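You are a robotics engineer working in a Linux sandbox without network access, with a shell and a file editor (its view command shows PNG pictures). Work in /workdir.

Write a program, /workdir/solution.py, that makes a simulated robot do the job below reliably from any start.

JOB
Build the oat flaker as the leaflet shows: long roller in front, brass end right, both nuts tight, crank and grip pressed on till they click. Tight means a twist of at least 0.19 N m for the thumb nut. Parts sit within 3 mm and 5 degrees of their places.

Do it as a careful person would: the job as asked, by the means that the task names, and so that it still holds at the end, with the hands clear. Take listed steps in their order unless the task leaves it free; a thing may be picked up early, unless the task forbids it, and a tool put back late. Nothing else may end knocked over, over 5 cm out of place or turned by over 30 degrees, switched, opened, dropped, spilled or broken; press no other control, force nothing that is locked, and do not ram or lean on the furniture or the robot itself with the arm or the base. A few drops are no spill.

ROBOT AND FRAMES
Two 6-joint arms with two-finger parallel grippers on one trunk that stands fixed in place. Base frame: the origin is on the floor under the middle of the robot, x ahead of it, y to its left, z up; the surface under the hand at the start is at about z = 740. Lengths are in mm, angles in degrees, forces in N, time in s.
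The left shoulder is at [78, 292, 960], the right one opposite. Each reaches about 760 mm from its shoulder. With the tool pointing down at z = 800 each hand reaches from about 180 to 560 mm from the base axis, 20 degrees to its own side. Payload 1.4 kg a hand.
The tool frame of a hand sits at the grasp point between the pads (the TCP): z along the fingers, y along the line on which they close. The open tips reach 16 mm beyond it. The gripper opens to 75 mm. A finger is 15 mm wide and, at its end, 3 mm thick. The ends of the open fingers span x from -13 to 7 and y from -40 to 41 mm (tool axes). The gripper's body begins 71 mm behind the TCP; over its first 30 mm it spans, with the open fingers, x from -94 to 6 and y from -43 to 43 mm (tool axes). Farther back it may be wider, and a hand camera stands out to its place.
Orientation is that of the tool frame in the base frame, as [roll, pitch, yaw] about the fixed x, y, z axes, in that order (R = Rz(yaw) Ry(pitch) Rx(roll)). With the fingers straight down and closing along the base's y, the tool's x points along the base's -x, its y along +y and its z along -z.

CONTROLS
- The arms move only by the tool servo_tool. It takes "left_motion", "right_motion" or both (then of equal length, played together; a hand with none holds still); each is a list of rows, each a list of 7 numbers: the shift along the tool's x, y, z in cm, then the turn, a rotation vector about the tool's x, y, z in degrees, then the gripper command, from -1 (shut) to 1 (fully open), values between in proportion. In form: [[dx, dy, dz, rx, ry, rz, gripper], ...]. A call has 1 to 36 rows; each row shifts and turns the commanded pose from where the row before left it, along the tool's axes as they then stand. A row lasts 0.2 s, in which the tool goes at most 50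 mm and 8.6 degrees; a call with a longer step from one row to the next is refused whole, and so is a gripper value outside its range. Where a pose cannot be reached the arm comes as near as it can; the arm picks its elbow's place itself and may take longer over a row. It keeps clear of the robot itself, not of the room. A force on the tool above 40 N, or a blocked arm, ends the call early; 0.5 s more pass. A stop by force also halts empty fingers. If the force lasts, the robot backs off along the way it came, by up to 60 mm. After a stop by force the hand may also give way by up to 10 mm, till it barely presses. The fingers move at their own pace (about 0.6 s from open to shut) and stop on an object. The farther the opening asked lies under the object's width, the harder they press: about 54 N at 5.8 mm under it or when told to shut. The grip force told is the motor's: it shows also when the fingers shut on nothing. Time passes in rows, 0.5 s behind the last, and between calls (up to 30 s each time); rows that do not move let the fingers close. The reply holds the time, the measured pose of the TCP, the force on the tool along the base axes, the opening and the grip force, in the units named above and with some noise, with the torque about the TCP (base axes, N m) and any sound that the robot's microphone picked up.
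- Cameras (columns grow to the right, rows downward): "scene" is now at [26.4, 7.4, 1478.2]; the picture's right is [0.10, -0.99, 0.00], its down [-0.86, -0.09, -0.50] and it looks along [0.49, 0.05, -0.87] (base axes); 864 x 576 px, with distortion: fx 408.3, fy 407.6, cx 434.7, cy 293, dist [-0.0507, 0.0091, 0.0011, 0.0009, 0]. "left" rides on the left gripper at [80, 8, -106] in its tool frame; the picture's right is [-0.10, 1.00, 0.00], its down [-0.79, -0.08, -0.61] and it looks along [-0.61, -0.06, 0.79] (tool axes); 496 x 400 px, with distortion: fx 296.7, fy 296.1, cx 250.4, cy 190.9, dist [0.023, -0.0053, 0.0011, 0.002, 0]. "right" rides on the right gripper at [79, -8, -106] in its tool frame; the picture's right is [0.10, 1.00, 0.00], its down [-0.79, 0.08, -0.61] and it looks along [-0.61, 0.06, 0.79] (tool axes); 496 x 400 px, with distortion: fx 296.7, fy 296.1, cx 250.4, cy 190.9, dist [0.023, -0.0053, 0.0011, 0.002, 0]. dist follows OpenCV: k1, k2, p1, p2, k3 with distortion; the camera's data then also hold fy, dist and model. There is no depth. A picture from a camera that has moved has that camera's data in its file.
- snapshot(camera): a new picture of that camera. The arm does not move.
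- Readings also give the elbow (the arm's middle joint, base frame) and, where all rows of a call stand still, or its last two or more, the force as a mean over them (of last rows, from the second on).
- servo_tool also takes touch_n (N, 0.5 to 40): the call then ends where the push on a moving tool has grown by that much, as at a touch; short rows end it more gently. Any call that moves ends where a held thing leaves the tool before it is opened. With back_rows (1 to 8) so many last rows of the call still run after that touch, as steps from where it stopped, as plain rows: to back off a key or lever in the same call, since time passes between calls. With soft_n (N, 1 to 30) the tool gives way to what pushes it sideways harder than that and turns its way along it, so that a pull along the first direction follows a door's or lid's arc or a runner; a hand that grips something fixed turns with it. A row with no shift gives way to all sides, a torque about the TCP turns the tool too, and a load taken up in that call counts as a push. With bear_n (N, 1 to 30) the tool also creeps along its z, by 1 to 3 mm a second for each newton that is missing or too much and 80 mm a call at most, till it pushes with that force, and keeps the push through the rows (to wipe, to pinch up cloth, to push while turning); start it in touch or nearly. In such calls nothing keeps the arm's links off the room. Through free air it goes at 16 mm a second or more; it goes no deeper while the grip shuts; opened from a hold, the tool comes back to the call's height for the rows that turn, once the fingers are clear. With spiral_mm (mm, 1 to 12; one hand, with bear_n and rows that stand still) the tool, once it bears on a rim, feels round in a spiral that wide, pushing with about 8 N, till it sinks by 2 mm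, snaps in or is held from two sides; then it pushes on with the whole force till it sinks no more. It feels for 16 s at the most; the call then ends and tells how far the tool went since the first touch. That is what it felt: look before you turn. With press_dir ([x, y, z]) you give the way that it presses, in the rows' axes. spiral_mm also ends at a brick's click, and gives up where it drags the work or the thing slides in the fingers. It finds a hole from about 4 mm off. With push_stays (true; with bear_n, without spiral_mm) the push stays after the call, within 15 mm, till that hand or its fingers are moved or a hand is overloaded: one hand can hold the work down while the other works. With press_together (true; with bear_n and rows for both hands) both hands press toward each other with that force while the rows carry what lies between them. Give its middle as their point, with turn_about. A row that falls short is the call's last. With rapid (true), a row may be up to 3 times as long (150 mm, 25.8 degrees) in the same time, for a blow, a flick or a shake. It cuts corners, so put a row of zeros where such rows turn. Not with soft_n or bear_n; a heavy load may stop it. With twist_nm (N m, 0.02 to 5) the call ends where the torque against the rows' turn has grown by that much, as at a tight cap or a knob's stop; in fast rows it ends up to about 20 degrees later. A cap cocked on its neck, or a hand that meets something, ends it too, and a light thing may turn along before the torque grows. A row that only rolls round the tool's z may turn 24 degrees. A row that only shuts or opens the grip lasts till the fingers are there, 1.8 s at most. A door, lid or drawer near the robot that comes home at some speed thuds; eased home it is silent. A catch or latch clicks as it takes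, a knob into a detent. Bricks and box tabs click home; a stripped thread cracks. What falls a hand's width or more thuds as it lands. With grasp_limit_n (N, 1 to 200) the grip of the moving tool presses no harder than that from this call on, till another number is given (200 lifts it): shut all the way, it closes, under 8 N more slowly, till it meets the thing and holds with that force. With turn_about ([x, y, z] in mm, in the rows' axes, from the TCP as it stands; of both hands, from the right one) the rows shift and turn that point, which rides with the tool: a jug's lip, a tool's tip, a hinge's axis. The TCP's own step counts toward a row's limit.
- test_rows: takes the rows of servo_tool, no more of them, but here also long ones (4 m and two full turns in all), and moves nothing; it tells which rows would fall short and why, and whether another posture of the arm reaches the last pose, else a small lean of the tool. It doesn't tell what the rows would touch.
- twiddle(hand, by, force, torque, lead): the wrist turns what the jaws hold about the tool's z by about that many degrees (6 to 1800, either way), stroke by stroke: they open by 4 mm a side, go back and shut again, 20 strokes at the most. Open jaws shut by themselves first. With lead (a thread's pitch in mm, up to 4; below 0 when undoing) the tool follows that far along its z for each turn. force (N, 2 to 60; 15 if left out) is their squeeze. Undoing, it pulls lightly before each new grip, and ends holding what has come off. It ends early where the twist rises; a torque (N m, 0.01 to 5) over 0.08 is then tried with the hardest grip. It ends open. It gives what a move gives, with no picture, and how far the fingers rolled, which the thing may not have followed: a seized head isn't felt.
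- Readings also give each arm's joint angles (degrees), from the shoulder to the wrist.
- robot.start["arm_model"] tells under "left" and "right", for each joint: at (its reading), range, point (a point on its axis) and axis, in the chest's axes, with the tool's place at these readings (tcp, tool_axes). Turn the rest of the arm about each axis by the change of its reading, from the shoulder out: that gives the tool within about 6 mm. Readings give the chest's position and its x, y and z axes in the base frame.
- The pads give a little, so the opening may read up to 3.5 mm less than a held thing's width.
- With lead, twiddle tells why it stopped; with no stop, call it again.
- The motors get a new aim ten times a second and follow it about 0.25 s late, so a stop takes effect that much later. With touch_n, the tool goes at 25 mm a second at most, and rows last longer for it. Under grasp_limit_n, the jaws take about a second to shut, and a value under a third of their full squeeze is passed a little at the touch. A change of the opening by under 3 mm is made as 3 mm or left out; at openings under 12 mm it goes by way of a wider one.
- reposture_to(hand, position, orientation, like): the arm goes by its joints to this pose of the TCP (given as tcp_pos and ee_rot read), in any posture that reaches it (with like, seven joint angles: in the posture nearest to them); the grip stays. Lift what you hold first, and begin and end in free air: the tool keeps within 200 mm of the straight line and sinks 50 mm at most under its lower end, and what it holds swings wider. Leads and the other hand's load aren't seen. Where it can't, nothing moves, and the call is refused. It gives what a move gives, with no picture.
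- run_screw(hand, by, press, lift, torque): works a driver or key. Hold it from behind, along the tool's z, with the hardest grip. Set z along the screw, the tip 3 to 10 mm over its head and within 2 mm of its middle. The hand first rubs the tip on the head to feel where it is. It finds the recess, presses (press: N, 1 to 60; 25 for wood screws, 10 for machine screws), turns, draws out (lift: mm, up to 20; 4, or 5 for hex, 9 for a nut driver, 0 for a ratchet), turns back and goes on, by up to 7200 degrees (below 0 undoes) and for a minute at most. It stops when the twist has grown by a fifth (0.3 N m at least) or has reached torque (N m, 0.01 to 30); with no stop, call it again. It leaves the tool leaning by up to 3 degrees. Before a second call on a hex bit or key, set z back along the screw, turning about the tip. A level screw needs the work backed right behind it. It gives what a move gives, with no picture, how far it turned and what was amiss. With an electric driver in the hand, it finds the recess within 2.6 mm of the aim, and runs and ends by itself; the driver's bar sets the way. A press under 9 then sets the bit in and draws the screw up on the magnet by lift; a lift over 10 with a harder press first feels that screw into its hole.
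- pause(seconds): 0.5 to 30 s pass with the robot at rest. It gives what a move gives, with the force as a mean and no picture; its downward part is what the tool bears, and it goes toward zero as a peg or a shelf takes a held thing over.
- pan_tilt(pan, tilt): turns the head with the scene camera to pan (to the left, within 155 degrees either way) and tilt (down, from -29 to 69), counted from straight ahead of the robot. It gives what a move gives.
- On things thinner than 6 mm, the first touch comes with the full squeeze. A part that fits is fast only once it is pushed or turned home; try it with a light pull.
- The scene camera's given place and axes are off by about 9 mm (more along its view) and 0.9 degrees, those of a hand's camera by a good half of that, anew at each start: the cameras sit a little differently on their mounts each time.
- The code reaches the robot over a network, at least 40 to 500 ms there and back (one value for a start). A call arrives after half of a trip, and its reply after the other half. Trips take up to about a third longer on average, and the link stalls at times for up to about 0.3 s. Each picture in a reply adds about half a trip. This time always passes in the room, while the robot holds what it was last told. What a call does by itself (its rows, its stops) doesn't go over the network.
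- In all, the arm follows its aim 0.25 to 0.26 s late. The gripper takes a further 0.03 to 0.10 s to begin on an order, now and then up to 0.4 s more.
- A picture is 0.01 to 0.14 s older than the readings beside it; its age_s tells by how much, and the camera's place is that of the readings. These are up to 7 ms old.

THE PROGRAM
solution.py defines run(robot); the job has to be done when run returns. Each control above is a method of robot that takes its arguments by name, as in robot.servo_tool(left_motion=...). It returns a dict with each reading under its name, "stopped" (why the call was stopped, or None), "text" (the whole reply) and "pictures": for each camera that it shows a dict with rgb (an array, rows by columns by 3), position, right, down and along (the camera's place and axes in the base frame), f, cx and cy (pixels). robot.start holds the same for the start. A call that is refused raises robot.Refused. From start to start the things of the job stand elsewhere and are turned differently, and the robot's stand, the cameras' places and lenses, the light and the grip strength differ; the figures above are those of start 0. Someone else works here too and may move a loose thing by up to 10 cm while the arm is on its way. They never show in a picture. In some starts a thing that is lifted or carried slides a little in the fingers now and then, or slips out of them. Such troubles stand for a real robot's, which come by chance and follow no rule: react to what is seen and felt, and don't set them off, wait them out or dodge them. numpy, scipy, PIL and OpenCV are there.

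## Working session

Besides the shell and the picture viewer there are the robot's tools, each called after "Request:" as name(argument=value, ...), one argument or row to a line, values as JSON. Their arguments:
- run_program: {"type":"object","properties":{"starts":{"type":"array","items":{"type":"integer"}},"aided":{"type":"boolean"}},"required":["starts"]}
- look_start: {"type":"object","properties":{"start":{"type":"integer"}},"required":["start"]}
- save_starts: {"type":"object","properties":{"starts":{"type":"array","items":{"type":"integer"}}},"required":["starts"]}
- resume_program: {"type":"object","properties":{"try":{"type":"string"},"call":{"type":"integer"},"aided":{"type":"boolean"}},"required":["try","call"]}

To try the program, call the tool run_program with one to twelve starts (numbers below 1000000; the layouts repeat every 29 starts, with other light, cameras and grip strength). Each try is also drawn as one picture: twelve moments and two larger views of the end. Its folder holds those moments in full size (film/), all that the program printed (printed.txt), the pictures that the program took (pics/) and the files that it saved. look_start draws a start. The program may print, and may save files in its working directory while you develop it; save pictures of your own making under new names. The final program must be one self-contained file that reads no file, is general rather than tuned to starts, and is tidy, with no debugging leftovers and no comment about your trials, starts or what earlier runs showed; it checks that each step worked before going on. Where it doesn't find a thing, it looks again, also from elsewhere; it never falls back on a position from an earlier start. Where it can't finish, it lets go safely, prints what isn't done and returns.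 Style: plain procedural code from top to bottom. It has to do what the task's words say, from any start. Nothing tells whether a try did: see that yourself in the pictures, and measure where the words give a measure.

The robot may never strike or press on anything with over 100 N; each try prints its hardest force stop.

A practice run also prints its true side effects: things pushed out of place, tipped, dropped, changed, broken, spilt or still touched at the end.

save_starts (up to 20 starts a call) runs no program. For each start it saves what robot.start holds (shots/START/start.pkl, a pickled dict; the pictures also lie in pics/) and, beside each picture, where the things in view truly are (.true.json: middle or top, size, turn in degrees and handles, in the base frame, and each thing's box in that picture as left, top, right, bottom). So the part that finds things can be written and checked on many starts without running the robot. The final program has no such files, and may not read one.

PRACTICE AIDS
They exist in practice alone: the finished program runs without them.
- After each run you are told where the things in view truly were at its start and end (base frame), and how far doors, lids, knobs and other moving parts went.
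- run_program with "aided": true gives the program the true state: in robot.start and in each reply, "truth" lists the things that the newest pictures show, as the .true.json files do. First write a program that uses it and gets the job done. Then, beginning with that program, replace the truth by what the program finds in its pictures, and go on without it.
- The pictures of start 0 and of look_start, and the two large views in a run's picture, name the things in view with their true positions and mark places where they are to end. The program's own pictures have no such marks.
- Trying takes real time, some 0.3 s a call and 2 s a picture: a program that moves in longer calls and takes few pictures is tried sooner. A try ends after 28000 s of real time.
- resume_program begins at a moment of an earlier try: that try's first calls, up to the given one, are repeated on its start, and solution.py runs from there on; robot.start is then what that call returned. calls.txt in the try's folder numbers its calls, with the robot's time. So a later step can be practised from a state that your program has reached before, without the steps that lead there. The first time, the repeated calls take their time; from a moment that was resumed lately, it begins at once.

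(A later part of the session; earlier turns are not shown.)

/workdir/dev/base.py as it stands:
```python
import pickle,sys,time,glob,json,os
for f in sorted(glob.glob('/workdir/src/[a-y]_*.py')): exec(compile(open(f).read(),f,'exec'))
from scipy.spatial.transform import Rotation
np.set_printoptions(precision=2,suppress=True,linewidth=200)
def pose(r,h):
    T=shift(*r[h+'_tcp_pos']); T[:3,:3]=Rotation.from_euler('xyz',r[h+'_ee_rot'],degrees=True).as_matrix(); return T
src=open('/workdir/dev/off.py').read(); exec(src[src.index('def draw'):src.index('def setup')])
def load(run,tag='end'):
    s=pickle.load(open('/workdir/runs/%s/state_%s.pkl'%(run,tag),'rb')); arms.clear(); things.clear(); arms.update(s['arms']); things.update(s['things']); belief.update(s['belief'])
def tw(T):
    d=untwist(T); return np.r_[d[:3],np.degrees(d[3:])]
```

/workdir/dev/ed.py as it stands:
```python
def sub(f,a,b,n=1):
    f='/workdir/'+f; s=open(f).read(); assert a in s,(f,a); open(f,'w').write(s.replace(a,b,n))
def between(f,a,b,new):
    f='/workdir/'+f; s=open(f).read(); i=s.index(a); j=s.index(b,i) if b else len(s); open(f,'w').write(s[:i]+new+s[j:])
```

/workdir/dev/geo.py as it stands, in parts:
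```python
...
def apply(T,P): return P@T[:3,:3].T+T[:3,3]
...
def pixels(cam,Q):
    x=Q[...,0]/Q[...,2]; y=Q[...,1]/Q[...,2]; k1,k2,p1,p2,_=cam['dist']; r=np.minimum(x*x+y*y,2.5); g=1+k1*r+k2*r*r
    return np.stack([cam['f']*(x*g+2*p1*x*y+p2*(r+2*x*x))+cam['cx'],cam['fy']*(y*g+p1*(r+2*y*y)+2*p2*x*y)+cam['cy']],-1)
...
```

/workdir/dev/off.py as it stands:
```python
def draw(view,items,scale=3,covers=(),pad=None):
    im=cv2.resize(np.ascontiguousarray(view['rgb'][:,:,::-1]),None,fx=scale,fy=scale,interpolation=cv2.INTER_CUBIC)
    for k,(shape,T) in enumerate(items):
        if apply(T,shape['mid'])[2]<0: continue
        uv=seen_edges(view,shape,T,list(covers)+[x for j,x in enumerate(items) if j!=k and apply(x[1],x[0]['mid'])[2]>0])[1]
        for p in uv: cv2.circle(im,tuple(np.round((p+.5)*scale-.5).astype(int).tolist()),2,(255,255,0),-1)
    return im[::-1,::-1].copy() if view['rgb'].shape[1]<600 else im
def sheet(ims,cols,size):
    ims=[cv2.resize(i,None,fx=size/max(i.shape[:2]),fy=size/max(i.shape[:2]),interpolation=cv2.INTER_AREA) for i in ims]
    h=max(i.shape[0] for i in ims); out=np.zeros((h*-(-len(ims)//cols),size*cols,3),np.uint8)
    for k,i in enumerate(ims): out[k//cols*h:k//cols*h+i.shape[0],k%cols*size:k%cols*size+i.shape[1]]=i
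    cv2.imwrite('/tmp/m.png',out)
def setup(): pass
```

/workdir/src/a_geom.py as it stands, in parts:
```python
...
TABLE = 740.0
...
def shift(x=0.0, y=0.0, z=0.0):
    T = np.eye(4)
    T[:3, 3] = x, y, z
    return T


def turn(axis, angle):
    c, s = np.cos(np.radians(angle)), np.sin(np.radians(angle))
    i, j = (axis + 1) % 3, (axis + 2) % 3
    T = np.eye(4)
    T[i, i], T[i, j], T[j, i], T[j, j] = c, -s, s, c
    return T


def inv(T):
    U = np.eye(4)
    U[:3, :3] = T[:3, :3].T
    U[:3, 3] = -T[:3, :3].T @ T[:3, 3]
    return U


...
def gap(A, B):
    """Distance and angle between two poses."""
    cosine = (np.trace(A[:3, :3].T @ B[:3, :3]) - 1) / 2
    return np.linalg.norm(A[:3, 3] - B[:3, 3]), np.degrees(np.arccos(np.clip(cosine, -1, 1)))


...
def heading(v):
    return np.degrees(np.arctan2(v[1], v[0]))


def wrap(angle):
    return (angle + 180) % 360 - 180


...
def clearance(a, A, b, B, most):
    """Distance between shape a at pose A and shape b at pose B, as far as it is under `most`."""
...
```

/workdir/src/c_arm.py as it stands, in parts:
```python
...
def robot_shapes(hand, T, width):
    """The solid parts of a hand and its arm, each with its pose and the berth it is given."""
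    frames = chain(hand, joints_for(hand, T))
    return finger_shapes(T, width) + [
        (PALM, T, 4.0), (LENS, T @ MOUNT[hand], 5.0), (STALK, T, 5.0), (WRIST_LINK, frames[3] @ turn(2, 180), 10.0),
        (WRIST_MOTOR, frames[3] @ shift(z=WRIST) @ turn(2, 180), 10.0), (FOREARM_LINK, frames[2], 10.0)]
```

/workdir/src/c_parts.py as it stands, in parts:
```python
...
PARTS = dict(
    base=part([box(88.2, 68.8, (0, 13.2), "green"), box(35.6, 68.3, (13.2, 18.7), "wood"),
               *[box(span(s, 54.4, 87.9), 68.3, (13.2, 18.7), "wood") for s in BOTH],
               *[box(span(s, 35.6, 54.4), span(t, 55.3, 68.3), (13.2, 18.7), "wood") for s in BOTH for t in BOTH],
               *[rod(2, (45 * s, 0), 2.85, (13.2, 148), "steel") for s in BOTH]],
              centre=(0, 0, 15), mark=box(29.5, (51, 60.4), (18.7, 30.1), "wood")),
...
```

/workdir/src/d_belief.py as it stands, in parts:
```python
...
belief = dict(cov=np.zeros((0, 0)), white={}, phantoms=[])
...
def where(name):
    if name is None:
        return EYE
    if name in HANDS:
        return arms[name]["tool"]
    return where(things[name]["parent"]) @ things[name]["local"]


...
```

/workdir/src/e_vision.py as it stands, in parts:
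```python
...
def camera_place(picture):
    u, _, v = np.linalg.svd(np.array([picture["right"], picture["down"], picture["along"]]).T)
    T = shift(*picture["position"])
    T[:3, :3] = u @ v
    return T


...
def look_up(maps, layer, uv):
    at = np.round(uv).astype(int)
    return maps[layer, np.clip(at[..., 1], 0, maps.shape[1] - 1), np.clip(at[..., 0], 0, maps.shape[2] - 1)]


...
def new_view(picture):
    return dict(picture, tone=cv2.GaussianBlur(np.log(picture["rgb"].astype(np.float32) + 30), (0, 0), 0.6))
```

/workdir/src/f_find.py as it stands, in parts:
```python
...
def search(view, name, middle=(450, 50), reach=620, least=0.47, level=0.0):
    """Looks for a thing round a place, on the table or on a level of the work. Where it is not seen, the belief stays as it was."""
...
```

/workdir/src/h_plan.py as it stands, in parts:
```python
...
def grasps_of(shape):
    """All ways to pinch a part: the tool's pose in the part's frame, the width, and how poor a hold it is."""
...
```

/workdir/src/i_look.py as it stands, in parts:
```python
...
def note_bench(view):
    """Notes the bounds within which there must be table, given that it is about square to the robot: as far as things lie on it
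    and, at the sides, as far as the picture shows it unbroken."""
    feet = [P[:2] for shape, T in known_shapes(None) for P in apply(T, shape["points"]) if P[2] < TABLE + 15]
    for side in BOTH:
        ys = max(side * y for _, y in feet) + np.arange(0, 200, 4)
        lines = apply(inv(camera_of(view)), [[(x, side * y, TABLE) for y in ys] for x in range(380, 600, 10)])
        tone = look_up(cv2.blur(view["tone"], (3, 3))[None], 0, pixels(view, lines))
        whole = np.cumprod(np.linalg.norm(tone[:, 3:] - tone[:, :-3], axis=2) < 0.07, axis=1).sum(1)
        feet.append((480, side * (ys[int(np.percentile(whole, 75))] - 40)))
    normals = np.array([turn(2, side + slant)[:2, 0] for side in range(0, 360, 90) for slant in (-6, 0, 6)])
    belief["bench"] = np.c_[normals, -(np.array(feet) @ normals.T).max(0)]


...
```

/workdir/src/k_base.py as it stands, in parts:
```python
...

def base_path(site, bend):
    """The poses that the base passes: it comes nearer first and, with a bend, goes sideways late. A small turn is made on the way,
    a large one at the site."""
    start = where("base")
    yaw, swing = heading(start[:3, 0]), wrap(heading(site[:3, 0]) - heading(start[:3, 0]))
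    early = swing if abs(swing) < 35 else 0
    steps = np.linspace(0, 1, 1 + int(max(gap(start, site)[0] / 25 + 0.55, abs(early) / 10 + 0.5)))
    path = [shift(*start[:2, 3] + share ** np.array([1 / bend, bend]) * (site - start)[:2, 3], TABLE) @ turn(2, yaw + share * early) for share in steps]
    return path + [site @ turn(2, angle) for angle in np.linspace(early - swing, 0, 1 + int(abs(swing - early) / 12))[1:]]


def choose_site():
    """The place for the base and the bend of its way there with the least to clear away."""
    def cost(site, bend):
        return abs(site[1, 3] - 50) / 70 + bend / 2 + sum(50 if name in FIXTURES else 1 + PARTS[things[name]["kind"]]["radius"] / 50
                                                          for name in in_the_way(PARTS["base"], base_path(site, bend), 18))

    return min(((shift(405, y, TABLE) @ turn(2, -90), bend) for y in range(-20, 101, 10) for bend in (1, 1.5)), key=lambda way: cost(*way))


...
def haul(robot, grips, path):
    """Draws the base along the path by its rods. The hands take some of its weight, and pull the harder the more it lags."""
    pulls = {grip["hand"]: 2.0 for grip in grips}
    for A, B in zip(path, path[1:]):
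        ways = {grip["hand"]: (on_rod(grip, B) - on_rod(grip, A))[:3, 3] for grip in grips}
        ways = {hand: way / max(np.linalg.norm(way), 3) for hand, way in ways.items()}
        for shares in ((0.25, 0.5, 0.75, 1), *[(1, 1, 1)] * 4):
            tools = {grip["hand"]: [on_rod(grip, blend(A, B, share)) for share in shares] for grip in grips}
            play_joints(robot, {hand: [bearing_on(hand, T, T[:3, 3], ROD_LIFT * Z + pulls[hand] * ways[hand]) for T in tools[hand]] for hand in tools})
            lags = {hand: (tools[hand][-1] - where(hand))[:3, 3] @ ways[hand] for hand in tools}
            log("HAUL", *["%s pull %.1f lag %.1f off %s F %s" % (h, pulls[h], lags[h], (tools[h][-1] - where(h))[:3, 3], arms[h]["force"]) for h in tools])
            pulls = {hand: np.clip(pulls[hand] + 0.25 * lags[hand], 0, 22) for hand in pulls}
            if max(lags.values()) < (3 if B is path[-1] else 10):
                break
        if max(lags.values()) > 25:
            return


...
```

```bash
cd /workdir && export OMP_NUM_THREADS=1 OPENBLAS_NUM_THREADS=1; cat > dev/rec.py <<'E'
exec(open('/workdir/dev/base.py').read())
log=lambda *a:None
def records(f):
    out=[]
    with open(f,'rb') as h:
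        while True:
            try: out.append(pickle.load(h))
            except Exception: return out
def looks(run): return {r['call']:r for r in records('/workdir/runs/%s/looks.pkl'%run)}
def calls(run): return {c[0]:c for c in records('/workdir/runs/%s/calls.pkl'%run)}
E
cat > /tmp/h1.py <<'E'
exec(open('/workdir/dev/rec.py').read())
L=looks('025_start139'); H=PARTS['hopper']
g=grasps_of(H)['pose'][467]; print('grasp',g)
for c in (923,925,928,934,936,940,947,949,952,955):
    r=L[c]; T=r['cam']@r['things']['hopper'][1] if 'hopper' in r['things'] else None; D=r['cam']@r['things']['deck'][1]; t=r['tool']['right']
    print(c,r['rides'],'tool',t[:3,3],'z',t[:3,2],'x',t[:3,0],'cam',r['cam'][:3,3],'gaze',r['cam'][:3,2])
    if T is not None: print('    hopper',T[:3,3],T[:3,2],'tool in hopper',(inv(T)@t)[:3,3],(inv(T)@t)[:3,2],'deck',D[:3,3],'clear',[round(clearance(s,U,H,T,20),1) for s,U,_ in robot_shapes('right',t,r['width']['right'])], 'tool-reading',(t-r['reading']['right'])[:3,3])
E
python3 /tmp/h1.py
```

```text
grasp [[ 0.    1.    0.   46.5 ]
 [ 0.71  0.   -0.71  8.84]
 [-0.71  0.   -0.71 89.55]
 [ 0.    0.    0.    1.  ]]
923 right tool [ 519.96 -183.26  859.13] z [-0.02  0.1  -1.  ] x [ 0.51 -0.86 -0.09] cam [ 571.49 -262.61  958.12] gaze [-0.38  0.57 -0.73]
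    hopper [ 602.42 -229.93  755.48] [-0.47  0.81  0.35] tool in hopper [ 47.69  67.76 113.38] [-0.03 -0.96 -0.26] deck [406.38  49.55 871.2 ] clear [np.float64(14.6), np.float64(14.6), 20, 20, 20, 20, 20, 20] tool-reading [ 15.95 -11.35   3.72]
925 right tool [ 513.39 -158.48  868.76] z [ 0.25 -0.34 -0.91] x [ 0.44 -0.8   0.42] cam [ 529.74 -185.82 1001.93] gaze [-0.12  0.19 -0.98]
    hopper [ 602.25 -228.64  755.73] [-0.47  0.81  0.35] tool in hopper [ 41.48  68.96 138.26] [-0.05 -0.7  -0.71] deck [406.39  49.53 871.22] clear [20, 20, 20, 20, 20, 20, 20, 20] tool-reading [12.91 -8.31  5.79]
928 right tool [ 516.79 -172.15  818.11] z [ 0.21 -0.36 -0.91] x [ 0.46 -0.78  0.42] cam [ 539.55 -196.35  950.95] gaze [-0.17  0.16 -0.97]
    hopper [ 602.03 -229.26  755.85] [-0.47  0.81  0.35] tool in hopper [ 45.08  26.09 108.12] [-0.   -0.71 -0.71] deck [406.4   49.54 871.21] clear [np.float64(6.6), np.float64(9.6), 20, 20, 20, 20, 20, 20] tool-reading [12.98 -8.5   5.31]
934 right tool [ 522.27 -181.86  820.23] z [ 0.21 -0.36 -0.91] x [ 0.46 -0.79  0.42] cam [ 545.53 -205.88  953.02] gaze [-0.17  0.16 -0.97]
    hopper [ 608.28 -237.99  792.24] [-0.49  0.85  0.18] tool in hopper [46.36 10.37 95.26] [-0.   -0.82 -0.58] deck [406.4   49.54 871.21] clear [np.float64(-0.5), np.float64(-0.3), 20, 20, 20, 20, 20, 20] tool-reading [12.92 -8.76  5.69]
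936 right tool [390.12  94.58 998.37] z [ 0.83  0.02 -0.55] x [-0.55 -0.01 -0.83] cam [254.07  84.04 986.99] gaze [0.99 0.08 0.07]
    hopper [403.11  48.89 903.52] [-0.03 -0.01  1.  ] tool in hopper [46.52  8.89 94.92] [-0.   -0.82 -0.58] deck [406.39  49.55 871.22] clear [np.float64(-0.4), np.float64(-0.4), 20, 20, 20, 20, 20, 20] tool-reading [10.79 -0.29  9.15]
940 right tool [396.85  96.7  976.82] z [ 0.81  0.01 -0.58] x [-0.58 -0.02 -0.81] cam [260.46  86.04 970.86] gaze [1.   0.08 0.03]
    hopper [405.7   50.31 882.01] [0.01 0.   1.  ] tool in hopper [46.54  8.3  94.78] [-0.01 -0.81 -0.58] deck [406.61  50.28 871.23] clear [np.float64(-0.4), np.float64(-0.4), 20, 20, 20, 20, 20, 20] tool-reading [11.27 -0.26  8.9 ]
947 right tool [366.28  94.59 996.32] z [ 0.81  0.01 -0.59] x [-0.59 -0.02 -0.81] cam [229.85  84.39 990.59] gaze [1.   0.08 0.03]
    hopper [406.33  50.2  872.03] [ 0.01 -0.    1.  ] tool in hopper [ 45.63  39.71 123.94] [-0.01 -0.81 -0.58] deck [406.67  50.55 871.26] clear [np.float64(16.7), np.float64(16.7), 20, 20, 20, 20, 20, 20] tool-reading [10.84  0.92  8.49]
949 right tool [331.13 -37.56 922.07] z [ 0.57  0.55 -0.61] x [-0.42 -0.45 -0.79] cam [ 239.58 -139.39  921.36] gaze [ 0.66  0.75 -0.01]
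    hopper [407.06  49.37 872.22] [ 0.01 -0.    1.  ] tool in hopper [-84.91  78.43  49.46] [ 0.53 -0.59 -0.61] deck [407.54  49.75 871.2 ] clear [20, 20, 20, 20, 20, 20, 20, 20] tool-reading [11.04 -3.36 12.34]
952 left tool [ 217.72 -518.11 1001.57] z [ 0.05  0.   -1.  ] x [-0.76  0.64 -0.03] cam [211.81 210.42 930.23] gaze [ 0.78 -0.63 -0.05]
    hopper [406.77  49.09 872.26] [ 0.01 -0.    1.  ] tool in hopper [-562.49  202.94  128.66] [ 0.   -0.05 -1.  ] deck [407.2   49.47 871.27] clear [20, 20, 20, 20, 20, 20, 20, 20] tool-reading [  3.32 -19.01   2.37]
955 right tool [290.91  40.48 952.88] z [ 0.57  0.01 -0.82] x [-0.82 -0.   -0.57] cam [160.2   32.11 992.81] gaze [ 0.95  0.07 -0.3 ]
```

```bash
cd /workdir && cat > /tmp/bl.py <<'E'
import glob,re,sys,collections,numpy as np
st=collections.defaultdict(list)
for f in sorted(glob.glob('runs/02[45]_*/log.txt')):
    L=open(f).read().split('\n')
    for i,l in enumerate(L):
        m=re.search(r' inspect <([a-z]+)( \d)?>',l)
        if not m: continue
        j=i-1; tr=[]
        while ' track ' in L[j] or ' confirm ' in L[j]: tr.append(L[j]); j-=1
        tr=tr[::-1]; name=m.group(1)+(m.group(2) or '')
        h=re.search(r'q([\d.]+)/L(\d+)',tr[0]); w=re.search(r'track (.*?) (True|False) .*?q([\d.]+)/L(\d+)',tr[1])
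        st[m.group(1)].append((int(w.group(4)),float(w.group(3)),w.group(1),int(h.group(2)),float(h.group(1)),f[5:8]+'_'+f[14:-8],int(l.split()[0])))
for k,v in st.items():
    v.sort(); print(k,len(v),'work L pct',np.percentile([a[0] for a in v],[0,5,20,50]),'held L',np.percentile([a[3] for a in v],[0,5,20,50]))
    print('   ',[a for a in v if a[0]<330][:14])
E
python3 /tmp/bl.py | cut -c1-900
```

```text
cheek 164 work L pct [ 82.   247.05 311.2  489.  ] held L [409.   674.25 816.6  913.5 ]
    [(82, 0.62, 'base', 1241, 0.73, '024_99', 176), (84, 0.78, 'base', 734, 0.86, '025_118', 144), (92, 0.67, 'base', 764, 0.87, '025_128', 169), (165, 0.77, 'base', 896, 0.88, '024_96', 145), (212, 0.85, 'cheek 1', 1036, 0.75, '024_98', 143), (213, 0.72, 'cheek 2', 885, 0.83, '024_96', 176), (214, 0.75, 'cheek 1', 874, 0.84, '025_128', 204), (214, 0.78, 'cheek 1', 1013, 0.89, '025_118', 184), (246, 0.71, 'base', 832, 0.86, '024_107', 142), (253, 0.75, 'cheek 1', 990, 0.86, '025_139', 166), (256, 0.66, 'base', 859, 0.8, '024_88', 128), (261, 0.78, 'cheek 1', 905, 0.88, '024_110', 146), (265, 0.73, 'cheek 2', 1066, 0.87, '025_121', 209), (270, 0.69, 'base', 921, 0.83, '024_112', 124)]
bearing 318 work L pct [474.   648.25 733.4  831.5 ] held L [280.  432.8 552.  595. ]
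    []
short 86 work L pct [591.   650.25 748.   819.5 ] held L [434.   732.75 767.   801.5 ]
    []
long 86 work L pct [ 662.   727.   895.  1203.5] held L [336.   367.75 720.   780.  ]
    []
keeper 146 work L pct [341.   379.25 473.   562.  ] held L [224. 262. 367. 487.]
    []
deck 95 work L pct [142.  259.8 382.6 485. ] held L [1176.  1181.1 1192.8 1353. ]
    [(142, 0.8, 'keeper 2', 1522, 0.77, '025_121', 477), (178, 0.83, 'keeper 1', 1494, 0.84, '025_138', 499), (189, 0.75, 'keeper 2', 1505, 0.75, '025_144', 485), (232, 0.94, 'keeper 2', 1502, 0.75, '025_144', 482), (257, 0.95, 'keeper 1', 1517, 0.79, '025_121', 474), (261, 0.93, 'keeper 1', 1492, 0.83, '025_138', 496), (278, 0.57, 'long', 1451, 0.77, '024_88', 515), (286, 0.78, 'long', 1447, 0.72, '024_88', 512), (298, 0.82, 'keeper 1', 1416, 0.72, '025_143', 486), (302, 0.78, 'keeper 1', 1413, 0.73, '025_143', 495), (303, 0.88, 'long', 1396, 0.82, '024_112', 406), (320, 0.91, 'keeper 1', 1419, 0.84, '025_129', 400), (323, 0.78, 'keeper 2', 1390, 0.78, '024_87', 407)]
nut 142 work L pct [ 873.    974.15 1084.4  1155.  ] held L [145.   165.05 183.   200.  ]
    []
crank 85 work L pct [409.  498.6 602.8 697. ] held L [222. 245. 255. 295.]
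    []
grip 172 work L pct [ 65.   564.25 750.4  950.5 ] held L [124.  147.  174.2 222.5]
    [(65, 0.55, 'crank', 281, 0.84, '024_109', 775), (79, 0.57, 'crank', 263, 0.83, '025_129', 773), (84, 0.5, 'crank', 283, 0.79, '025_138', 880), (99, 0.68, 'crank', 300, 0.76, '024_107', 854)]
hopper 69 work L pct [  0.   0. 109. 171.] held L [ 799.   888.4 1438.4 1843. ]
    [(0, 0.0, 'base', 799, 0.81, '024_110', 892), (0, 0.0, 'base', 941, 0.77, '024_93', 966), (0, 0.0, 'base', 1253, 0.63, '024_99', 1083), (0, 0.0, 'deck', 1046, 0.81, '024_110', 906), (0, 0.0, 'deck', 1250, 0.65, '024_99', 1091), (0, 0.0, 'nut 1', 1493, 0.76, '024_109', 831), (45, 0.96, 'deck', 1251, 0.64, '024_99', 1093), (63, 0.97, 'deck', 1251, 0.64, '024_99', 1088), (68, 0.9, 'deck', 1243, 0.7, '024_99', 1086), (71, 0.35, 'deck', 1708, 0.8, '025_139', 937), (82, 0.74, 'nut 1', 860, 0.78, '024_110', 895), (93, 0.97, 'deck', 2115, 0.56, '024_112', 830), (101, 0.98, 'deck', 2192, 0.58, '025_121', 976), (103, 0.97, 'deck', 2200, 0.55, '025_121', 978)]
lid 71 work L pct [ 462.  748.  884. 1079.] held L [ 975.  1141.5 1197.  1287. ]
    []
box 133 work L pct [153.  180.6 215.  263. ] held L [ 984.  1114.4 1670.  1870. ]
    [(153, 0.8, 'cheek 2', 1906, 0.77, '025_138', 1044), (154, 0.76, 'cheek 2', 1906, 0.77, '025_138', 1041), (154, 0.76, 'cheek 2', 1906, 0.77, '025_138', 1042), (176, 0.76, 'cheek 1', 1935, 0.76, '025_123', 1058), (176, 0.79, 'cheek 1', 1935, 0.76, '025_123', 1059), (177, 0.79, 'cheek 2', 1910, 0.74, '025_144', 1012), (180, 0.83, 'cheek 1', 1934, 0.76, '025_123', 1061), (181, 0.71, 'cheek 1', 1845, 0.77, '025_129', 889), (188, 0.91, 'cheek 2', 1935, 0.74, '025_121', 1039), (189, 0.9, 'cheek 2', 1935, 0.74, '025_121', 1041), (191, 0.87, 'cheek 1', 1952, 0.67, '024_98', 907), (194, 0.89, 'cheek 2',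 1936, 0.74, '025_121', 1038), (198, 0.87, 'cheek 1', 1948, 0.68, '024_98', 908), (198, 0.89, 'cheek 1', 1947, 0.68, '024_98', 910)]
```

```bash
cd /workdir && sed -n 752,808p runs/025_start128/log.txt | grep -v confirm | sed 's/  */ /g' | cut -c1-150
```

```text
 415 1130 ==== STEP 10 keeper
 415 1130 fetch keeper [405. 25. 846.] [-0. -0. 53.]
 415 1130 common_grasp {..} {..} -> 
 415 1130 move_aside (keeper 1) ([right g233 open34 cost1.2 way[-23. 1. 39.]],[right g113 open34 cost1.2 way[-23. 1. 39.]],[left g233 open34 cost1.2 w
 415 1130 common_grasp {..} {..} -> ([left g2342 open37 cost0.5 way[-30. -9. 32.]],[left g2342 open37 cost0.9 way[-32. -0. 32.]]) 
 415 1130 stopover keeper 1 {..} ([right g233 open34 cost1.2 way[-23. 1. 39.]],[right g113 open34 cost1.2 way[-23. 1. 39.]],[left g233 open34 cost1.2 
 415 1130 take keeper 1 [left g2342 open37 cost0.5 way[-30. -9. 32.]] [ 0. 0. 25.]
 415 1130 reach_for keeper 1 [left g2342 open37 cost0.5 way[-30. -9. 32.]] [ 9. -0. 28.]
 416 1136 travel left [624. 507. 800.] 37.0 -> 
 416 1136 is_in_place left keeper 1
 417 1136 track keeper 1 True m0.84/q0.85/L756/s3 m0.84/q0.84/L755/s1 moved [-0. 1.1 -0.7 0.1 0.2 -0.2]
 417 1136 is_in_place -> True 
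 419 1144 is_in_place left keeper 1
 420 1144 track keeper 1 True m0.80/q0.80/L927/s2 m0.80/q0.80/L928/s1 moved [ 0.3 -0.6 0.3 -0.1 0. 0.1]
 420 1144 is_in_place -> True 
 423 1153 set_opening left 0 -> 
 426 1156 track keeper 1 True m0.71/q0.73/L828/s0 m0.70/q0.72/L828/s2 moved [-0. -0.5 0.6 -0. 0.1 -0.2]
 426 1156 set_down keeper 1 [left g2342 open37 cost0.9 way[-32. -0. 32.]]
 427 1160 CALL servo_tool {} | left joints allow a turn about the tool's z of: [180.0, -50.0] stopped in row 7 (left hand): the held thing left the to
 427 1160 MISHAP stopped in row 7 (left hand): the held thing left the tool; the commanded pose is now the measured one
 427 1160 recover 
 428 1163 set_opening left 37.0 -> 
 428 1163 refresh 
 429 1166 travel left [ 220. 520. 1010.] None -> 
 430 1166 search keeper 1 [495. 567. 775.] 135 -> q0.84 c0.65 m0.81 
 430 1166 hunt 
 430 1166 ==== STEP 10 keeper
 430 1166 fetch keeper [405. 25. 846.] [-0. -0. 53.]
 430 1166 examine keeper 1
 430 1166 look_at left [554. 554. 749.] 235.7 -0.0
 431 1171 travel left [475. 521. 806.] 75 -> 
 432 1171 look_at -> 
 432 1171 search keeper 1 [554. 554. 749.] 35 -> q0.81 c0.67 m0.79 
 432 1171 common_grasp {..} {..} -> 
 432 1171 move_aside (keeper 1) ([right g113 open34 cost1.2 way[-23. 1. 39.]],[right g233 open34 cost1.2 way[-23. 1. 39.]],[left g113 open34 cost1.2 w
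 432 1171 stopover keeper 1 {..} ([right g113 open34 cost1.2 way[-23. 1. 39.]],[right g233 open34 cost1.2 way[-23. 1. 39.]],[left g113 open34 cost1.2 
 432 1171 move_aside -> False 
 432 1171 hand_over keeper 1 ([right g113 open34 cost1.2 way[-23. 1. 39.]],[right g233 open34 cost1.2 way[-23. 1. 39.]],[left g113 open34 cost1.2 way[
 432 1171 meeting keeper 1 {..} ([right g113 open34 cost1.2 way[-23. 1. 39.]],[right g233 open34 cost1.2 way[-23. 1. 39.]],[left g113 open34 cost1.2 w
 432 1171 common_grasp {..} {..} -> 
 432 1171 move_aside (keeper 1) ([right g113 open34 cost1.2 way[-23. 1. 39.]],[right g233 open34 cost1.2 way[-23. 1. 39.]],[left g113 open34 cost1.2 w
 432 1171 stopover keeper 1 {..} ([right g113 open34 cost1.2 way[-23. 1. 39.]],[right g233 open34 cost1.2 way[-23. 1. 39.]],[left g113 open34 cost1.2 
 432 1171 move_aside -> False 
 432 1171 hand_over keeper 1 ([right g113 open34 cost1.2 way[-23. 1. 39.]],[right g233 open34 cost1.2 way[-23. 1. 39.]],[left g113 open34 cost1.2 way[
 432 1171 meeting keeper 1 {..} ([right g113 open34 cost1.2 way[-23. 1. 39.]],[right g233 open34 cost1.2 way[-23. 1. 39.]],[left g113 open34 cost1.2 w
 432 1171 move_aside (keeper 1)
 432 1171 stopover keeper 1 {..} () True -> 
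 432 1171 move_aside -> False 
 432 1171 uncover keeper 1
 432 1171 clear {..} [555. 554. 740.] keeper 1
 432 1171 clear -> 0 
 432 1171 uncover -> False 
 432 1171 move_aside (keeper 1)
 432 1171 stopover keeper 1 {..} () False -> 
 432 1171 move_aside -> False 
 432 1171 MISHAP no keeper can be held as needed
 432 1171 recover 
```

```bash
cd /workdir && cat dev/mc.py; cat dev/all.sh; wc -l dev/fake.py dev/fake2.py; cat dev/slips.py | head -30
```

```text
# mc.py seed n step:kind ... : dry run of a step after its part was dropped in some way
__name__='x'; exec(open('/workdir/dev/fake.py').read())
rng=np.random.default_rng(int(sys.argv[1]))
for a in sys.argv[3:]:
    k,kind=a.split(':')[:2]; k=int(k); sh=PARTS[kind]; rests=list(sh['rests'])
    if kind in('nut','grip'): rests.append(resting(sh,Z if kind=='nut' else X))
    if kind in('long','short'): rests=rests[1:]
    for r,rest in enumerate(rests):
        if len(a.split(':'))>2 and str(r) not in a.split(':')[2]: continue
        res=[]
        for i in range(int(sys.argv[2])):
            s=int(rng.integers(29))
            if not os.path.exists('/tmp/fk/%d_%d.pkl'%(s,k)): continue
            back(s,k)
            for t in things.values(): t.setdefault('examined',False)
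            name=spare(kind)[0]
            for n in spare(kind)[1:]: things[n]['found']=False
            mode='obh'[i%3] if sh['radius']<40 else 'oh'[i%2]
            p0=middle_of(name); b=where('base')[:3,3]
            for j in range(3000):
                c=dict(o=p0+rng.normal(size=3)*40,b=b+rng.uniform(-80,80,3),h=b+rng.uniform(-190,190,3))[mode]
                T=shift(c[0],c[1],TABLE+18.8*(mode=='b'))@turn(2,rng.uniform(0,360))@rest
                if mode=='b' and (np.abs(apply(inv(where('base')),[*c[:2],0])[:2])>(84,64)).any(): continue
                if c[0]>290 and all(clearance(sh,T,o,U,3)>=(0 if o is PARTS['base'] and mode=='b' else 2) for o,U in known_shapes(name)): break
            else: continue
            lay(name,T,.5,.5); things[name].update(fell=True,examined=False); OUT.clear(); t0=time.time(); keep('/tmp/fk/mc.pkl'); st=open('/tmp/fk/mc.pkl','rb').read()
            try: refresh(None); STEPS[k][1](None,*STEPS[k][2:]); res.append('%s%s/%.0f'%(mode,''.join(o[0] for o in OUT if o[0] in '~H'),time.time()-t0))
            except Mishap as e:
                idn=100+len(glob.glob('/tmp/fk/1??_*.pkl')); open('/tmp/fk/%d_%d.pkl'%(idn,k),'wb').write(st); res.append('%sFAIL[%d:%d %s]'%(mode,idn,k,str(e)[:9]))
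        print(a,'rest',r,' '.join(res),flush=True)
cd /workdir; export OMP_NUM_THREADS=1 OPENBLAS_NUM_THREADS=1
python3 dev/fake.py $(seq 0 2 28) > /tmp/a.txt 2>&1 & python3 dev/fake.py $(seq 1 2 28) > /tmp/b.txt 2>&1; wait; cat /tmp/a.txt /tmp/b.txt
  82 dev/fake.py
  30 dev/fake2.py
 112 total
import glob,sys,re
for f in sorted(glob.glob('/workdir/runs/%s_*/log.txt'%sys.argv[1])):
    L=open(f).read().split('\n'); out=[]; name=None; ctx=None
    for l in L:
        w=l.split()
        if len(w)<3: continue
        if w[2]=='take': name=w[3]; ctx='take'
        if w[2]=='set_opening' and w[4]=='0': t0=float(w[1])
        if w[2] in('insert','set_down','slide_in','hand_over'): ctx=w[2]
        if w[2]=='travel' and ctx in('insert','set_down'): ctx+='+near'
        if w[2]=='CALL' and 'left the tool' in l: out.append('%s:%s/%s/%.0fs'%(w[0],name,ctx,float(w[1])-t0))
    print(f.split('/')[-2],' '.join(out))
```

```bash
cd /workdir && export OMP_NUM_THREADS=1 OPENBLAS_NUM_THREADS=1; python3 dev/slips.py "02[2-5]" 2>&1 | cut -c1-170 | tail -40
```

```text
022_start47 524:lid/set_down/3s
022_start56 
022_start57 
022_start60 
023_start61 
023_start62 40:nut/take/1s 199:bearing/insert/4s
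023_start65 482:deck/insert+near/13s 1159:nut/set_down/31s 1275:nut/set_down/37s 4585:lid/set_down/4s
023_start66 
023_start68 
023_start69 
023_start72 
023_start73 
023_start74 
023_start77 
023_start82 
023_start85 
024_start107 469:nut/take/2s 605:nut/insert/5s
024_start108 677:nut/insert+near/6s
024_start109 
024_start110 537:nut/insert+near/6s
024_start112 
024_start113 244:bearing/insert/4s
024_start87 
024_start88 
024_start93 257:bearing/insert/4s
024_start96 
024_start98 
024_start99 65:bearing/set_down/6s 182:cheek/slide_in/26s
025_start118 
025_start121 
025_start123 
025_start128 427:keeper/set_down/7s
025_start129 
025_start131 27:bearing/set_down/5s
025_start133 
025_start134 
025_start138 
025_start139 246:bearing/insert/5s
025_start143 267:bearing/insert/5s 754:nut/insert+near/6s
025_start144 
```

```bash
cd /workdir; diff -rq src /tmp/src_025; cat dev/fake.py | cut -c1-220; ls /tmp/fk | wc -l
```

```text
# offline dry run of the planning: kinematic robot, no pictures.  fake.py layouts...
exec(open('/workdir/dev/base.py').read())
import traceback
sys.path.insert(0,'/workdir/dev'); from lay import layout
KIND={'flaker base':'base','flaker cheek':'cheek','bearing keeper':'keeper','bronze bearing':'bearing','short roller':'short','long roller':'long','flaker deck':'deck','flaker hopper':'hopper','flaker hopper lid':'lid','
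OUT=[]
def setup(s):
    arms.clear(); things.clear(); belief.update(cov=np.zeros((0,0)),white={},phantoms=[],reserved=[],clicked=False)
    f='/workdir/dev/states/%d.pkl'%s
    for h in HANDS:
        arms[h]=dict(error=ARM_USUAL.copy(),block=new_block(ARM_SPREAD),reading=PARKED[h],aim=PARKED[h],opening=75.,width=75.,holds=None,span=0.,exit=None,trail=np.zeros(6),free=np.zeros(6),force=np.zeros(3),torque=np.ze
    add_thing('scene',None)
    for kind,count in STOCK.items():
        for k in range(count): add_thing(kind if count==1 else '%s %d'%(kind,k+1),kind)
    def place(kind,T):
        n=[n for n in missing() if things[n]['kind']==kind]
        if n: lay(n[0],T,.5,.5); things[n[0]]['found']=True
    if os.path.exists(f):
        for n,t in pickle.load(open(f,'rb'))['things'].items():
            if t['found']: place(t['kind'],t['local'])
    else:
        for x in layout(s):
            k=KIND.get(x['name'])
            if k:
                T=turn(2,x['yaw']+(90 if k in('long','short') else 0))@PARTS[k]['rests'][0]; c=apply(T,PARTS[k]['mid']); place(k,shift(x['centre'][0]-c[0],x['centre'][1]-c[1],TABLE)@T)
        m=(middle_of('short')+apply(where('long'),(0,0,0)))/2; place('rack',shift(m[0],m[1],TABLE)@turn(2,heading(where('short')[:3,0])))
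        b=where('base')[:3,3]; place('leaflet',shift(b[0]+180,b[1],TABLE)@turn(2,-90))
        rng=np.random.default_rng(s)
        for n in missing():
            k=things[n]['kind']
            if k:
                for _ in range(999):
                    T=shift(rng.uniform(320,480),rng.uniform(-350,100),TABLE)@turn(2,rng.uniform(0,360))@PARTS[k]['rests'][rng.integers(PARTS[k]['usual']) if k=='grip' else 0]
                    if all(clearance(PARTS[k],T,o,U,30)>=30 for o,U in known_shapes(n)): place(k,T); break
    note_bench()
def play(robot,paths,**kw):
    for h,p in paths.items():
        T=p[-1].copy(); u,_,v=np.linalg.svd(T[:3,:3]); T[:3,:3]=u@v; arms[h]['aim']=T; note_reading(h,T); arms[h]['width']=max(arms[h]['opening'],arms[h]['span'],5.7)
    return dict(text='',stopped=None)
look=lambda *a:dict(rides=None,mount=EYE)
track_loose=track_held=inspect=is_in_place=lambda *a,**k:True
confirm=lambda *a:None
def refresh(robot):
    for h in HANDS: park(robot,h)
def find_among(view,name,host,poses,sd,least=0):
    put(name,host,poses[0]@turn(0,4.5 if name=='crank' and 'HS' not in OUT else 0),spread(.3,.3)); return True
_rf=reach_for
def reach_for(robot,name,hold,grasp):
    if name=='base' and things['grip']['parent']: OUT.append('HS'); OUT.append(hold['hand'][0]+str(int(hold['opening'])))
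    _rf(robot,name,hold,grasp)
settle=lambda robot,hand,goal,*a,**k: glide(robot,hand,goal)
def insert(robot,fit):
    travel(robot,fit['hand'],tool_over(fit,fit['gates'][0]+22)); glide(robot,fit['hand'],tool_over(fit,5 if things[fit['name']]['kind']=='nut' else 0)); T=where(fit['hand'])
    OUT.append('%s%d'%(fit['hand'][0],np.degrees(np.arccos(min(1,-T[2,2]))))); belief['clicked']=False
_take,_aside,_slide,_so=take,move_aside,plan_slide,set_opening
W={}
def take(robot,name,hold,out,*a):
    if a: OUT.append('H')
    W[hold['hand']]=grasps_of(PARTS[things[name]['kind']])['width'][hold['g']]; _take(robot,name,hold,out,*a); W.clear()
def set_opening(robot,hand,o,*a):
    _so(robot,hand,o,*a)
    if o==0 and hand in W: arms[hand]['width']=W[hand]
_sd=set_down
def set_down(robot,name,hold): OUT.append('~'+name[:4]+'%d'%grasps_of(PARTS[things[name]['kind']])['fault'][hold['g']]); _sd(robot,name,hold)
def plan_slide(path,*a):
    g,c=_slide(path,*a); OUT.append('S%d/%d(%s)'%(c,len(path),','.join("%d@%d"%(x["height"],np.degrees(np.arccos(-x["axes"][2,2]))) for x in g))); return g,c
if os.path.exists('/workdir/dev/fake2.py'): exec(open('/workdir/dev/fake2.py').read())
def keep(f): pickle.dump(dict(arms=arms,things=things,belief=belief),open(f,'wb'))
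def back(s,k):
    S=pickle.load(open('/tmp/fk/%d_%d.pkl'%(s,k),'rb')); arms.clear(); things.clear(); arms.update(S['arms']); things.update(S['things']); belief.update(S['belief'])
os.makedirs('/tmp/fk',exist_ok=True)
if __name__=='__main__':
  for s in map(int,sys.argv[1:]):
    setup(s); OUT.clear(); t0=time.time(); worst=0; first=int(os.environ.get('F',0))
    if first:
        if not os.path.exists('/tmp/fk/%d_%d.pkl'%(s,first)): continue
        back(s,first)
    for k,(label,step,*d) in list(enumerate(STEPS))[first:int(os.environ.get('N',99))]:
        t1=time.time(); keep('/tmp/fk/%d_%d.pkl'%(s,k))
        try: refresh(None); step(None,*d); worst=max(worst,time.time()-t1)
        except Mishap as e: OUT.append('\n   FAIL %d %s: %s'%(k,label,e)); keep('/tmp/fk/%d_99.pkl'%s); break
    print(s,'%.0fs/%.0f'%(time.time()-t0,worst),' '.join(OUT),flush=True)
572
```

```bash
cd /workdir && export OMP_NUM_THREADS=1 OPENBLAS_NUM_THREADS=1; cat > /tmp/b1.py <<'E'
exec(open('/workdir/dev/rec.py').read())
import re
for d in sorted(glob.glob('/workdir/runs/02[345]_*')):
    run=d.split('/')[-1]; load(run,'00'); s=int(run.split('start')[1]); B=where('base'); yaw=heading(B[:3,0])
    L=[l for l in open(d+'/log.txt') if ' HAUL ' in l]
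    lag=max(max(map(float,re.findall(r'lag (-?[\d.]+)',l))) for l in L); pull=max(max(map(float,re.findall(r'pull (-?[\d.]+)',l))) for l in L)
    print(run,s%29,'yaw %.0f'%yaw,'x %.0f'%B[0,3],'front %.0f'%belief['bench'][7,2],'n',len(L),'lag',lag,'pull',pull)
E
python3 /tmp/b1.py; N=1 python3 dev/fake.py 3 5 7 8 17; ls dev/states
```

```text
023_start61 3 yaw 1 x 567 front 310 n 15 lag 10.5 pull 15.4
023_start62 4 yaw -90 x 531 front 330 n 5 lag 8.2 pull 7.2
023_start65 7 yaw 118 x 548 front 322 n 24 lag 13.5 pull 14.3
023_start66 8 yaw 94 x 549 front 260 n 23 lag 13.9 pull 14.2
023_start68 10 yaw -92 x 537 front 334 n 9 lag 10.2 pull 6.6
023_start69 11 yaw -101 x 472 front 258 n 5 lag 7.5 pull 7.8
023_start72 14 yaw -77 x 533 front 279 n 5 lag 6.9 pull 6.0
023_start73 15 yaw -86 x 566 front 359 n 7 lag 8.7 pull 7.5
023_start74 16 yaw -94 x 564 front 326 n 9 lag 6.0 pull 6.9
023_start77 19 yaw -90 x 511 front 313 n 6 lag 10.4 pull 8.0
023_start82 24 yaw -90 x 484 front 268 n 4 lag 4.3 pull 4.8
023_start85 27 yaw -98 x 478 front 286 n 5 lag 5.9 pull 5.8
024_start107 20 yaw -93 x 531 front 305 n 5 lag 6.5 pull 5.7
024_start108 21 yaw -102 x 519 front 244 n 5 lag 8.4 pull 7.7
024_start109 22 yaw -88 x 572 front 320 n 7 lag 9.2 pull 7.8
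024_start110 23 yaw -93 x 552 front 302 n 7 lag 10.1 pull 9.0
024_start112 25 yaw -73 x 565 front 305 n 6 lag 6.6 pull 7.8
024_start113 26 yaw -84 x 531 front 302 n 6 lag 9.0 pull 7.5
024_start87 0 yaw -94 x 512 front 227 n 5 lag 8.4 pull 6.4
024_start88 1 yaw -92 x 541 front 344 n 6 lag 7.8 pull 6.7
024_start93 6 yaw -89 x 530 front 309 n 6 lag 8.5 pull 7.5
024_start96 9 yaw -91 x 542 front 340 n 6 lag 4.5 pull 6.0
024_start98 11 yaw -101 x 479 front 261 n 4 lag 6.9 pull 6.5
024_start99 12 yaw -85 x 549 front 314 n 7 lag 4.5 pull 5.6
025_start118 2 yaw -100 x 565 front 295 n 7 lag 7.1 pull 8.1
025_start121 5 yaw 103 x 449 front 252 n 18 lag 15.0 pull 15.1
025_start123 7 yaw 119 x 566 front 338 n 22 lag 11.5 pull 12.8
025_start128 12 yaw -84 x 540 front 310 n 6 lag 8.6 pull 7.2
025_start129 13 yaw -81 x 557 front 352 n 7 lag 8.7 pull 7.6
025_start131 15 yaw -87 x 574 front 370 n 8 lag 11.4 pull 8.3
025_start133 17 yaw 12 x 618 front 362 n 181 lag 25.8 pull 22.0
025_start134 18 yaw -85 x 561 front 372 n 8 lag 10.9 pull 7.7
025_start138 22 yaw -89 x 590 front 333 n 8 lag 9.0 pull 7.6
025_start139 23 yaw -94 x 589 front 338 n 7 lag 8.2 pull 6.9
025_start143 27 yaw -98 x 470 front 280 n 9 lag 5.5 pull 5.7
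025_start144 28 yaw -90 x 523 front 305 n 6 lag 7.5 pull 8.0
3 12s/12 ~bear0 ~bear0 ~grip0 ~nut 0 ~nut 0 S15/15(85@62,65@48)
5 14s/14 ~bear0 ~bear0 ~grip0 ~nut 0 ~nut 0 S10/18(65@48,105@50) S9/9(65@48,85@62)
7 11s/11 ~bear0 ~bear0 ~grip0 ~nut 0 S10/19(65@48,105@50) S10/10(85@62,85@62)
8 11s/11 ~bear0 ~grip0 ~nut 0 ~nut 0 S14/21(65@48,85@62) S8/8(65@48,85@62)
17 10s/10 ~bear0 ~grip0 ~nut 0 ~nut 0 S4/17(65@48) S8/14(105@25,85@62) S7/7(85@62,65@48)
0.pkl
1.pkl
10.pkl
11.pkl
12.pkl
14.pkl
15.pkl
16.pkl
17.pkl
18.pkl
19.pkl
2.pkl
20.pkl
21.pkl
22.pkl
23.pkl
24.pkl
25.pkl
26.pkl
27.pkl
28.pkl
3.pkl
4.pkl
5.pkl
6.pkl
7.pkl
8.pkl
9.pkl
```

```bash
cd /workdir && export OMP_NUM_THREADS=1 OPENBLAS_NUM_THREADS=1; cat > /tmp/b2.py <<'E'
exec(open('/workdir/dev/rec.py').read())
out=[]
for s in range(29):
    st=pickle.load(open('/workdir/shots/%d/start.pkl'%s,'rb')); p=st['pictures']['scene']; v=new_view(p); C=camera_place(p)
    tr=json.load(open('/workdir/shots/%d/pics/000_scene.true.json'%s)); tr=tr if isinstance(tr,list) else tr.get('things',tr)
    if s==0: print(tr[0])
    xs=np.arange(420,150,-2.); edges=[]
    for y in range(-300,500,25):
        uv=pixels(v,apply(inv(C),[(x,y,TABLE) for x in xs])); t=look_up(v['tone'][None],0,uv)[:,1]
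        d=t[:-4]-t[4:]; k=np.argmax(d*(np.array([t[i+4:i+25].max()<t[i]-0.3 for i in range(len(d))])))
        if d[k]>0.4: edges.append((y,xs[k+2]))
    E=np.array(edges); m=np.median(E[:,1])
    key=[k for k in tr[0] if k in('middle','centre','top')][0]
    near=sorted((t.get('middle',t.get('centre',t.get('top')))[0]-max(t['size'][:2])/2,t['name']) for t in tr if 'roller' not in t['name'])[0]
    out.append('%d: edge %.0f near %.0f'%(s,m,near[0]))
print('; '.join(out))
E
python3 /tmp/b2.py
```

```text
{'name': 'flaker base', 'centre': [518.0, 130.0, 815.0], 'size': [180.0, 140.0, 150.0], 'yaw': -93.0, 'tilt': 0, 'foot_top_z': [740.0, 890.0], 'box': [357, 221, 451, 296]}
0: edge 240 near 276; 1: edge 284 near 342; 2: edge 276 near 294; 3: edge 290 near 316; 4: edge 310 near 373; 5: edge 248 near 250; 6: edge 286 near 310; 7: edge 297 near 340; 8: edge 240 near 237; 9: edge 288 near 326; 10: edge 298 near 332; 11: edge 233 near 235; 12: edge 282 near 308; 13: edge 348 near 360; 14: edge 254 near 274; 15: edge 338 near 358; 16: edge 294 near 325; 17: edge 344 near 360; 18: edge 350 near 329; 19: edge 276 near 314; 20: edge 300 near 308; 21: edge 249 near 244; 22: edge 304 near 324; 23: edge 282 near 324; 24: edge 240 near 264; 25: edge 276 near 328; 26: edge 282 near 314; 27: edge 254 near 276; 28: edge 298 near 316
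```

```bash
cd /workdir && export OMP_NUM_THREADS=1 OPENBLAS_NUM_THREADS=1; cat > /tmp/e.py <<'E'
exec(open('/workdir/dev/ed.py').read())
between('src/k_base.py','def base_path','def choose_site','''def base_path(site, bend):
    """The poses that the base passes: it comes nearer first and, with a bend, goes sideways late. A small turn is made on the way,
    a large one at a halt behind the site, where no corner swings over the table's edge."""
    start = where("base")
    yaw, swing = heading(start[:3, 0]), wrap(heading(site[:3, 0]) - heading(start[:3, 0]))
    early, behind = (swing, 0) if abs(swing) < 35 else (0, max(belief["front"] + 100 - site[0, 3], 0))
    halt = shift(behind) @ site
    steps = np.linspace(0, 1, 1 + int(max(gap(start, halt)[0] / 25 + 0.55, abs(early) / 10 + 0.5)))
    return ([shift(*start[:2, 3] + share ** np.array([1 / bend, bend]) * (halt - start)[:2, 3], TABLE) @ turn(2, yaw + share * early)
             for share in steps]
            + [halt @ turn(2, angle) for angle in np.linspace(early - swing, 0, 1 + int(abs(swing - early) / 12))[1:]]
            + [shift(left) @ site for left in np.linspace(behind, 0, 1 + int(behind / 25 + 0.8))[1:]])


''')
sub('src/k_base.py','if max(lags.values()) > 25:','if max(lags.values()) > 18:')
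sub('src/i_look.py','''    belief["bench"] = np.c_[normals, -(np.array(feet) @ normals.T).max(0)]
''','''    belief.update(bench=np.c_[normals, -(np.array(feet) @ normals.T).max(0)], front=min(x for x, _ in feet))
''')
E
python3 /tmp/e.py; cat dev/fake2.py | cut -c1-200 | head -32; N=1 python3 dev/fake.py 3 5 7 8 17
```

```text
log=lambda *a:None
bearing_on=lambda hand,T,*a:joint_aim(hand,T)
track=lambda *a:True
def examine(robot,name):
    p=middle_of(name); h=nearest_hand(p); park(robot,OTHER[h]); look_at(robot,h,p,150+1.5*PARTS[things[name]['kind']]['radius'],0); things[name]['examined']=True; OUT.append('E')
after_tight=lambda *a:None
def find_swing(robot):
    look_at(robot, "right", apply(where("base"), (105, -5, 75)), 240, 35); put('crank','long',shift(86)@turn(0,0 if 'HS' in OUT else SW[0]),spread(.3,.3))
_rd,_ns,_pc,_pp=run_down,nut_stroke,press_home,press_pose
TW=[0]
def twist_felt(hand): TW[0]+=.2; return TW[0]
def run_down(robot,name,seat):
    W.update(left=24,right=24); TW[0]=0; h=_rd(robot,name,seat); W.clear(); return h
def nut_stroke(name,seat):
    h,g=_ns(name,seat); OUT.append('N%s%d'%(h[0],len(g)*6)); return h,g
def press_pose(hand,name,point,way):
    T=_pp(hand,name,point,way); OUT.append('P%s%d/%.2f'%(hand[0],np.degrees(np.arccos(min(1,T[:3,2]@way))),np.linalg.norm(lead_for(hand,T,point,way)[3:]))); return T
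def press_home(robot,*a): _pc(robot,*a); belief['clicked']=True
def note_bench(view=None):
    feet = [P[:2] for shape, T in known_shapes(None) for P in apply(T, shape["points"]) if P[2] < TABLE + 15]
    for side in BOTH: feet.append((480, side * (max(side * y for _, y in feet) + 40)))
    normals = np.array([turn(2, side + slant)[:2, 0] for side in range(0, 360, 90) for slant in (-6, 0, 6)])
    belief["bench"] = np.c_[normals, -(np.array(feet) @ normals.T).max(0)]
SW=[float(os.environ.get('SW',4.5))]
_so2=slip_on
def slip_on(robot,name,*a,**k):
    _so2(robot,name,*a,**k)
    if name=='crank':
        h=[x for x in HANDS if arms[x].get('hold') and arms[x]['exit'] is not None and np.linalg.norm(where(x)[:3,3]-middle_of('crank'))<150][0]; g=arms[h]['hold']['g']; G=grasps_of(PARTS['crank'])
        OUT.append('C(a%d w%.0f at%s)'%(np.degrees(untwist(things['crank']['local'])[3]),G['width'][g],G['pose'][g][:3,3].round()))Traceback (most recent call last):
  File "/workdir/dev/fake.py", line 80, in <module>
    try: refresh(None); step(None,*d); worst=max(worst,time.time()-t1)
                        ~~~~^^^^^^^^^
  File "/workdir/src/k_base.py", line 131, in place_base
    site, bend = choose_site()
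                 ~~~~~~~~~~~^^
  File "/workdir/src/k_base.py", line 31, in choose_site
    return min(((shift(405, y, TABLE) @ turn(2, -90), bend) for y in range(-20, 101, 10) for bend in (1, 1.5)), key=lambda way: cost(*way))
  File "/workdir/src/k_base.py", line 31, in <lambda>
    return min(((shift(405, y, TABLE) @ turn(2, -90), bend) for y in range(-20, 101, 10) for bend in (1, 1.5)), key=lambda way: cost(*way))
                                                                                                                                ~~~~^^^^^^
  File "/workdir/src/k_base.py", line 29, in cost
    for name in in_the_way(PARTS["base"], base_path(site, bend), 18))
                                          ~~~~~~~~~^^^^^^^^^^^^
  File "/workdir/src/k_base.py", line 16, in base_path
    early, behind = (swing, 0) if abs(swing) < 35 else (0, max(belief["front"] + 100 - site[0, 3], 0))
                                                               ~~~~~~^^^^^^^^^
KeyError: 'front'
```

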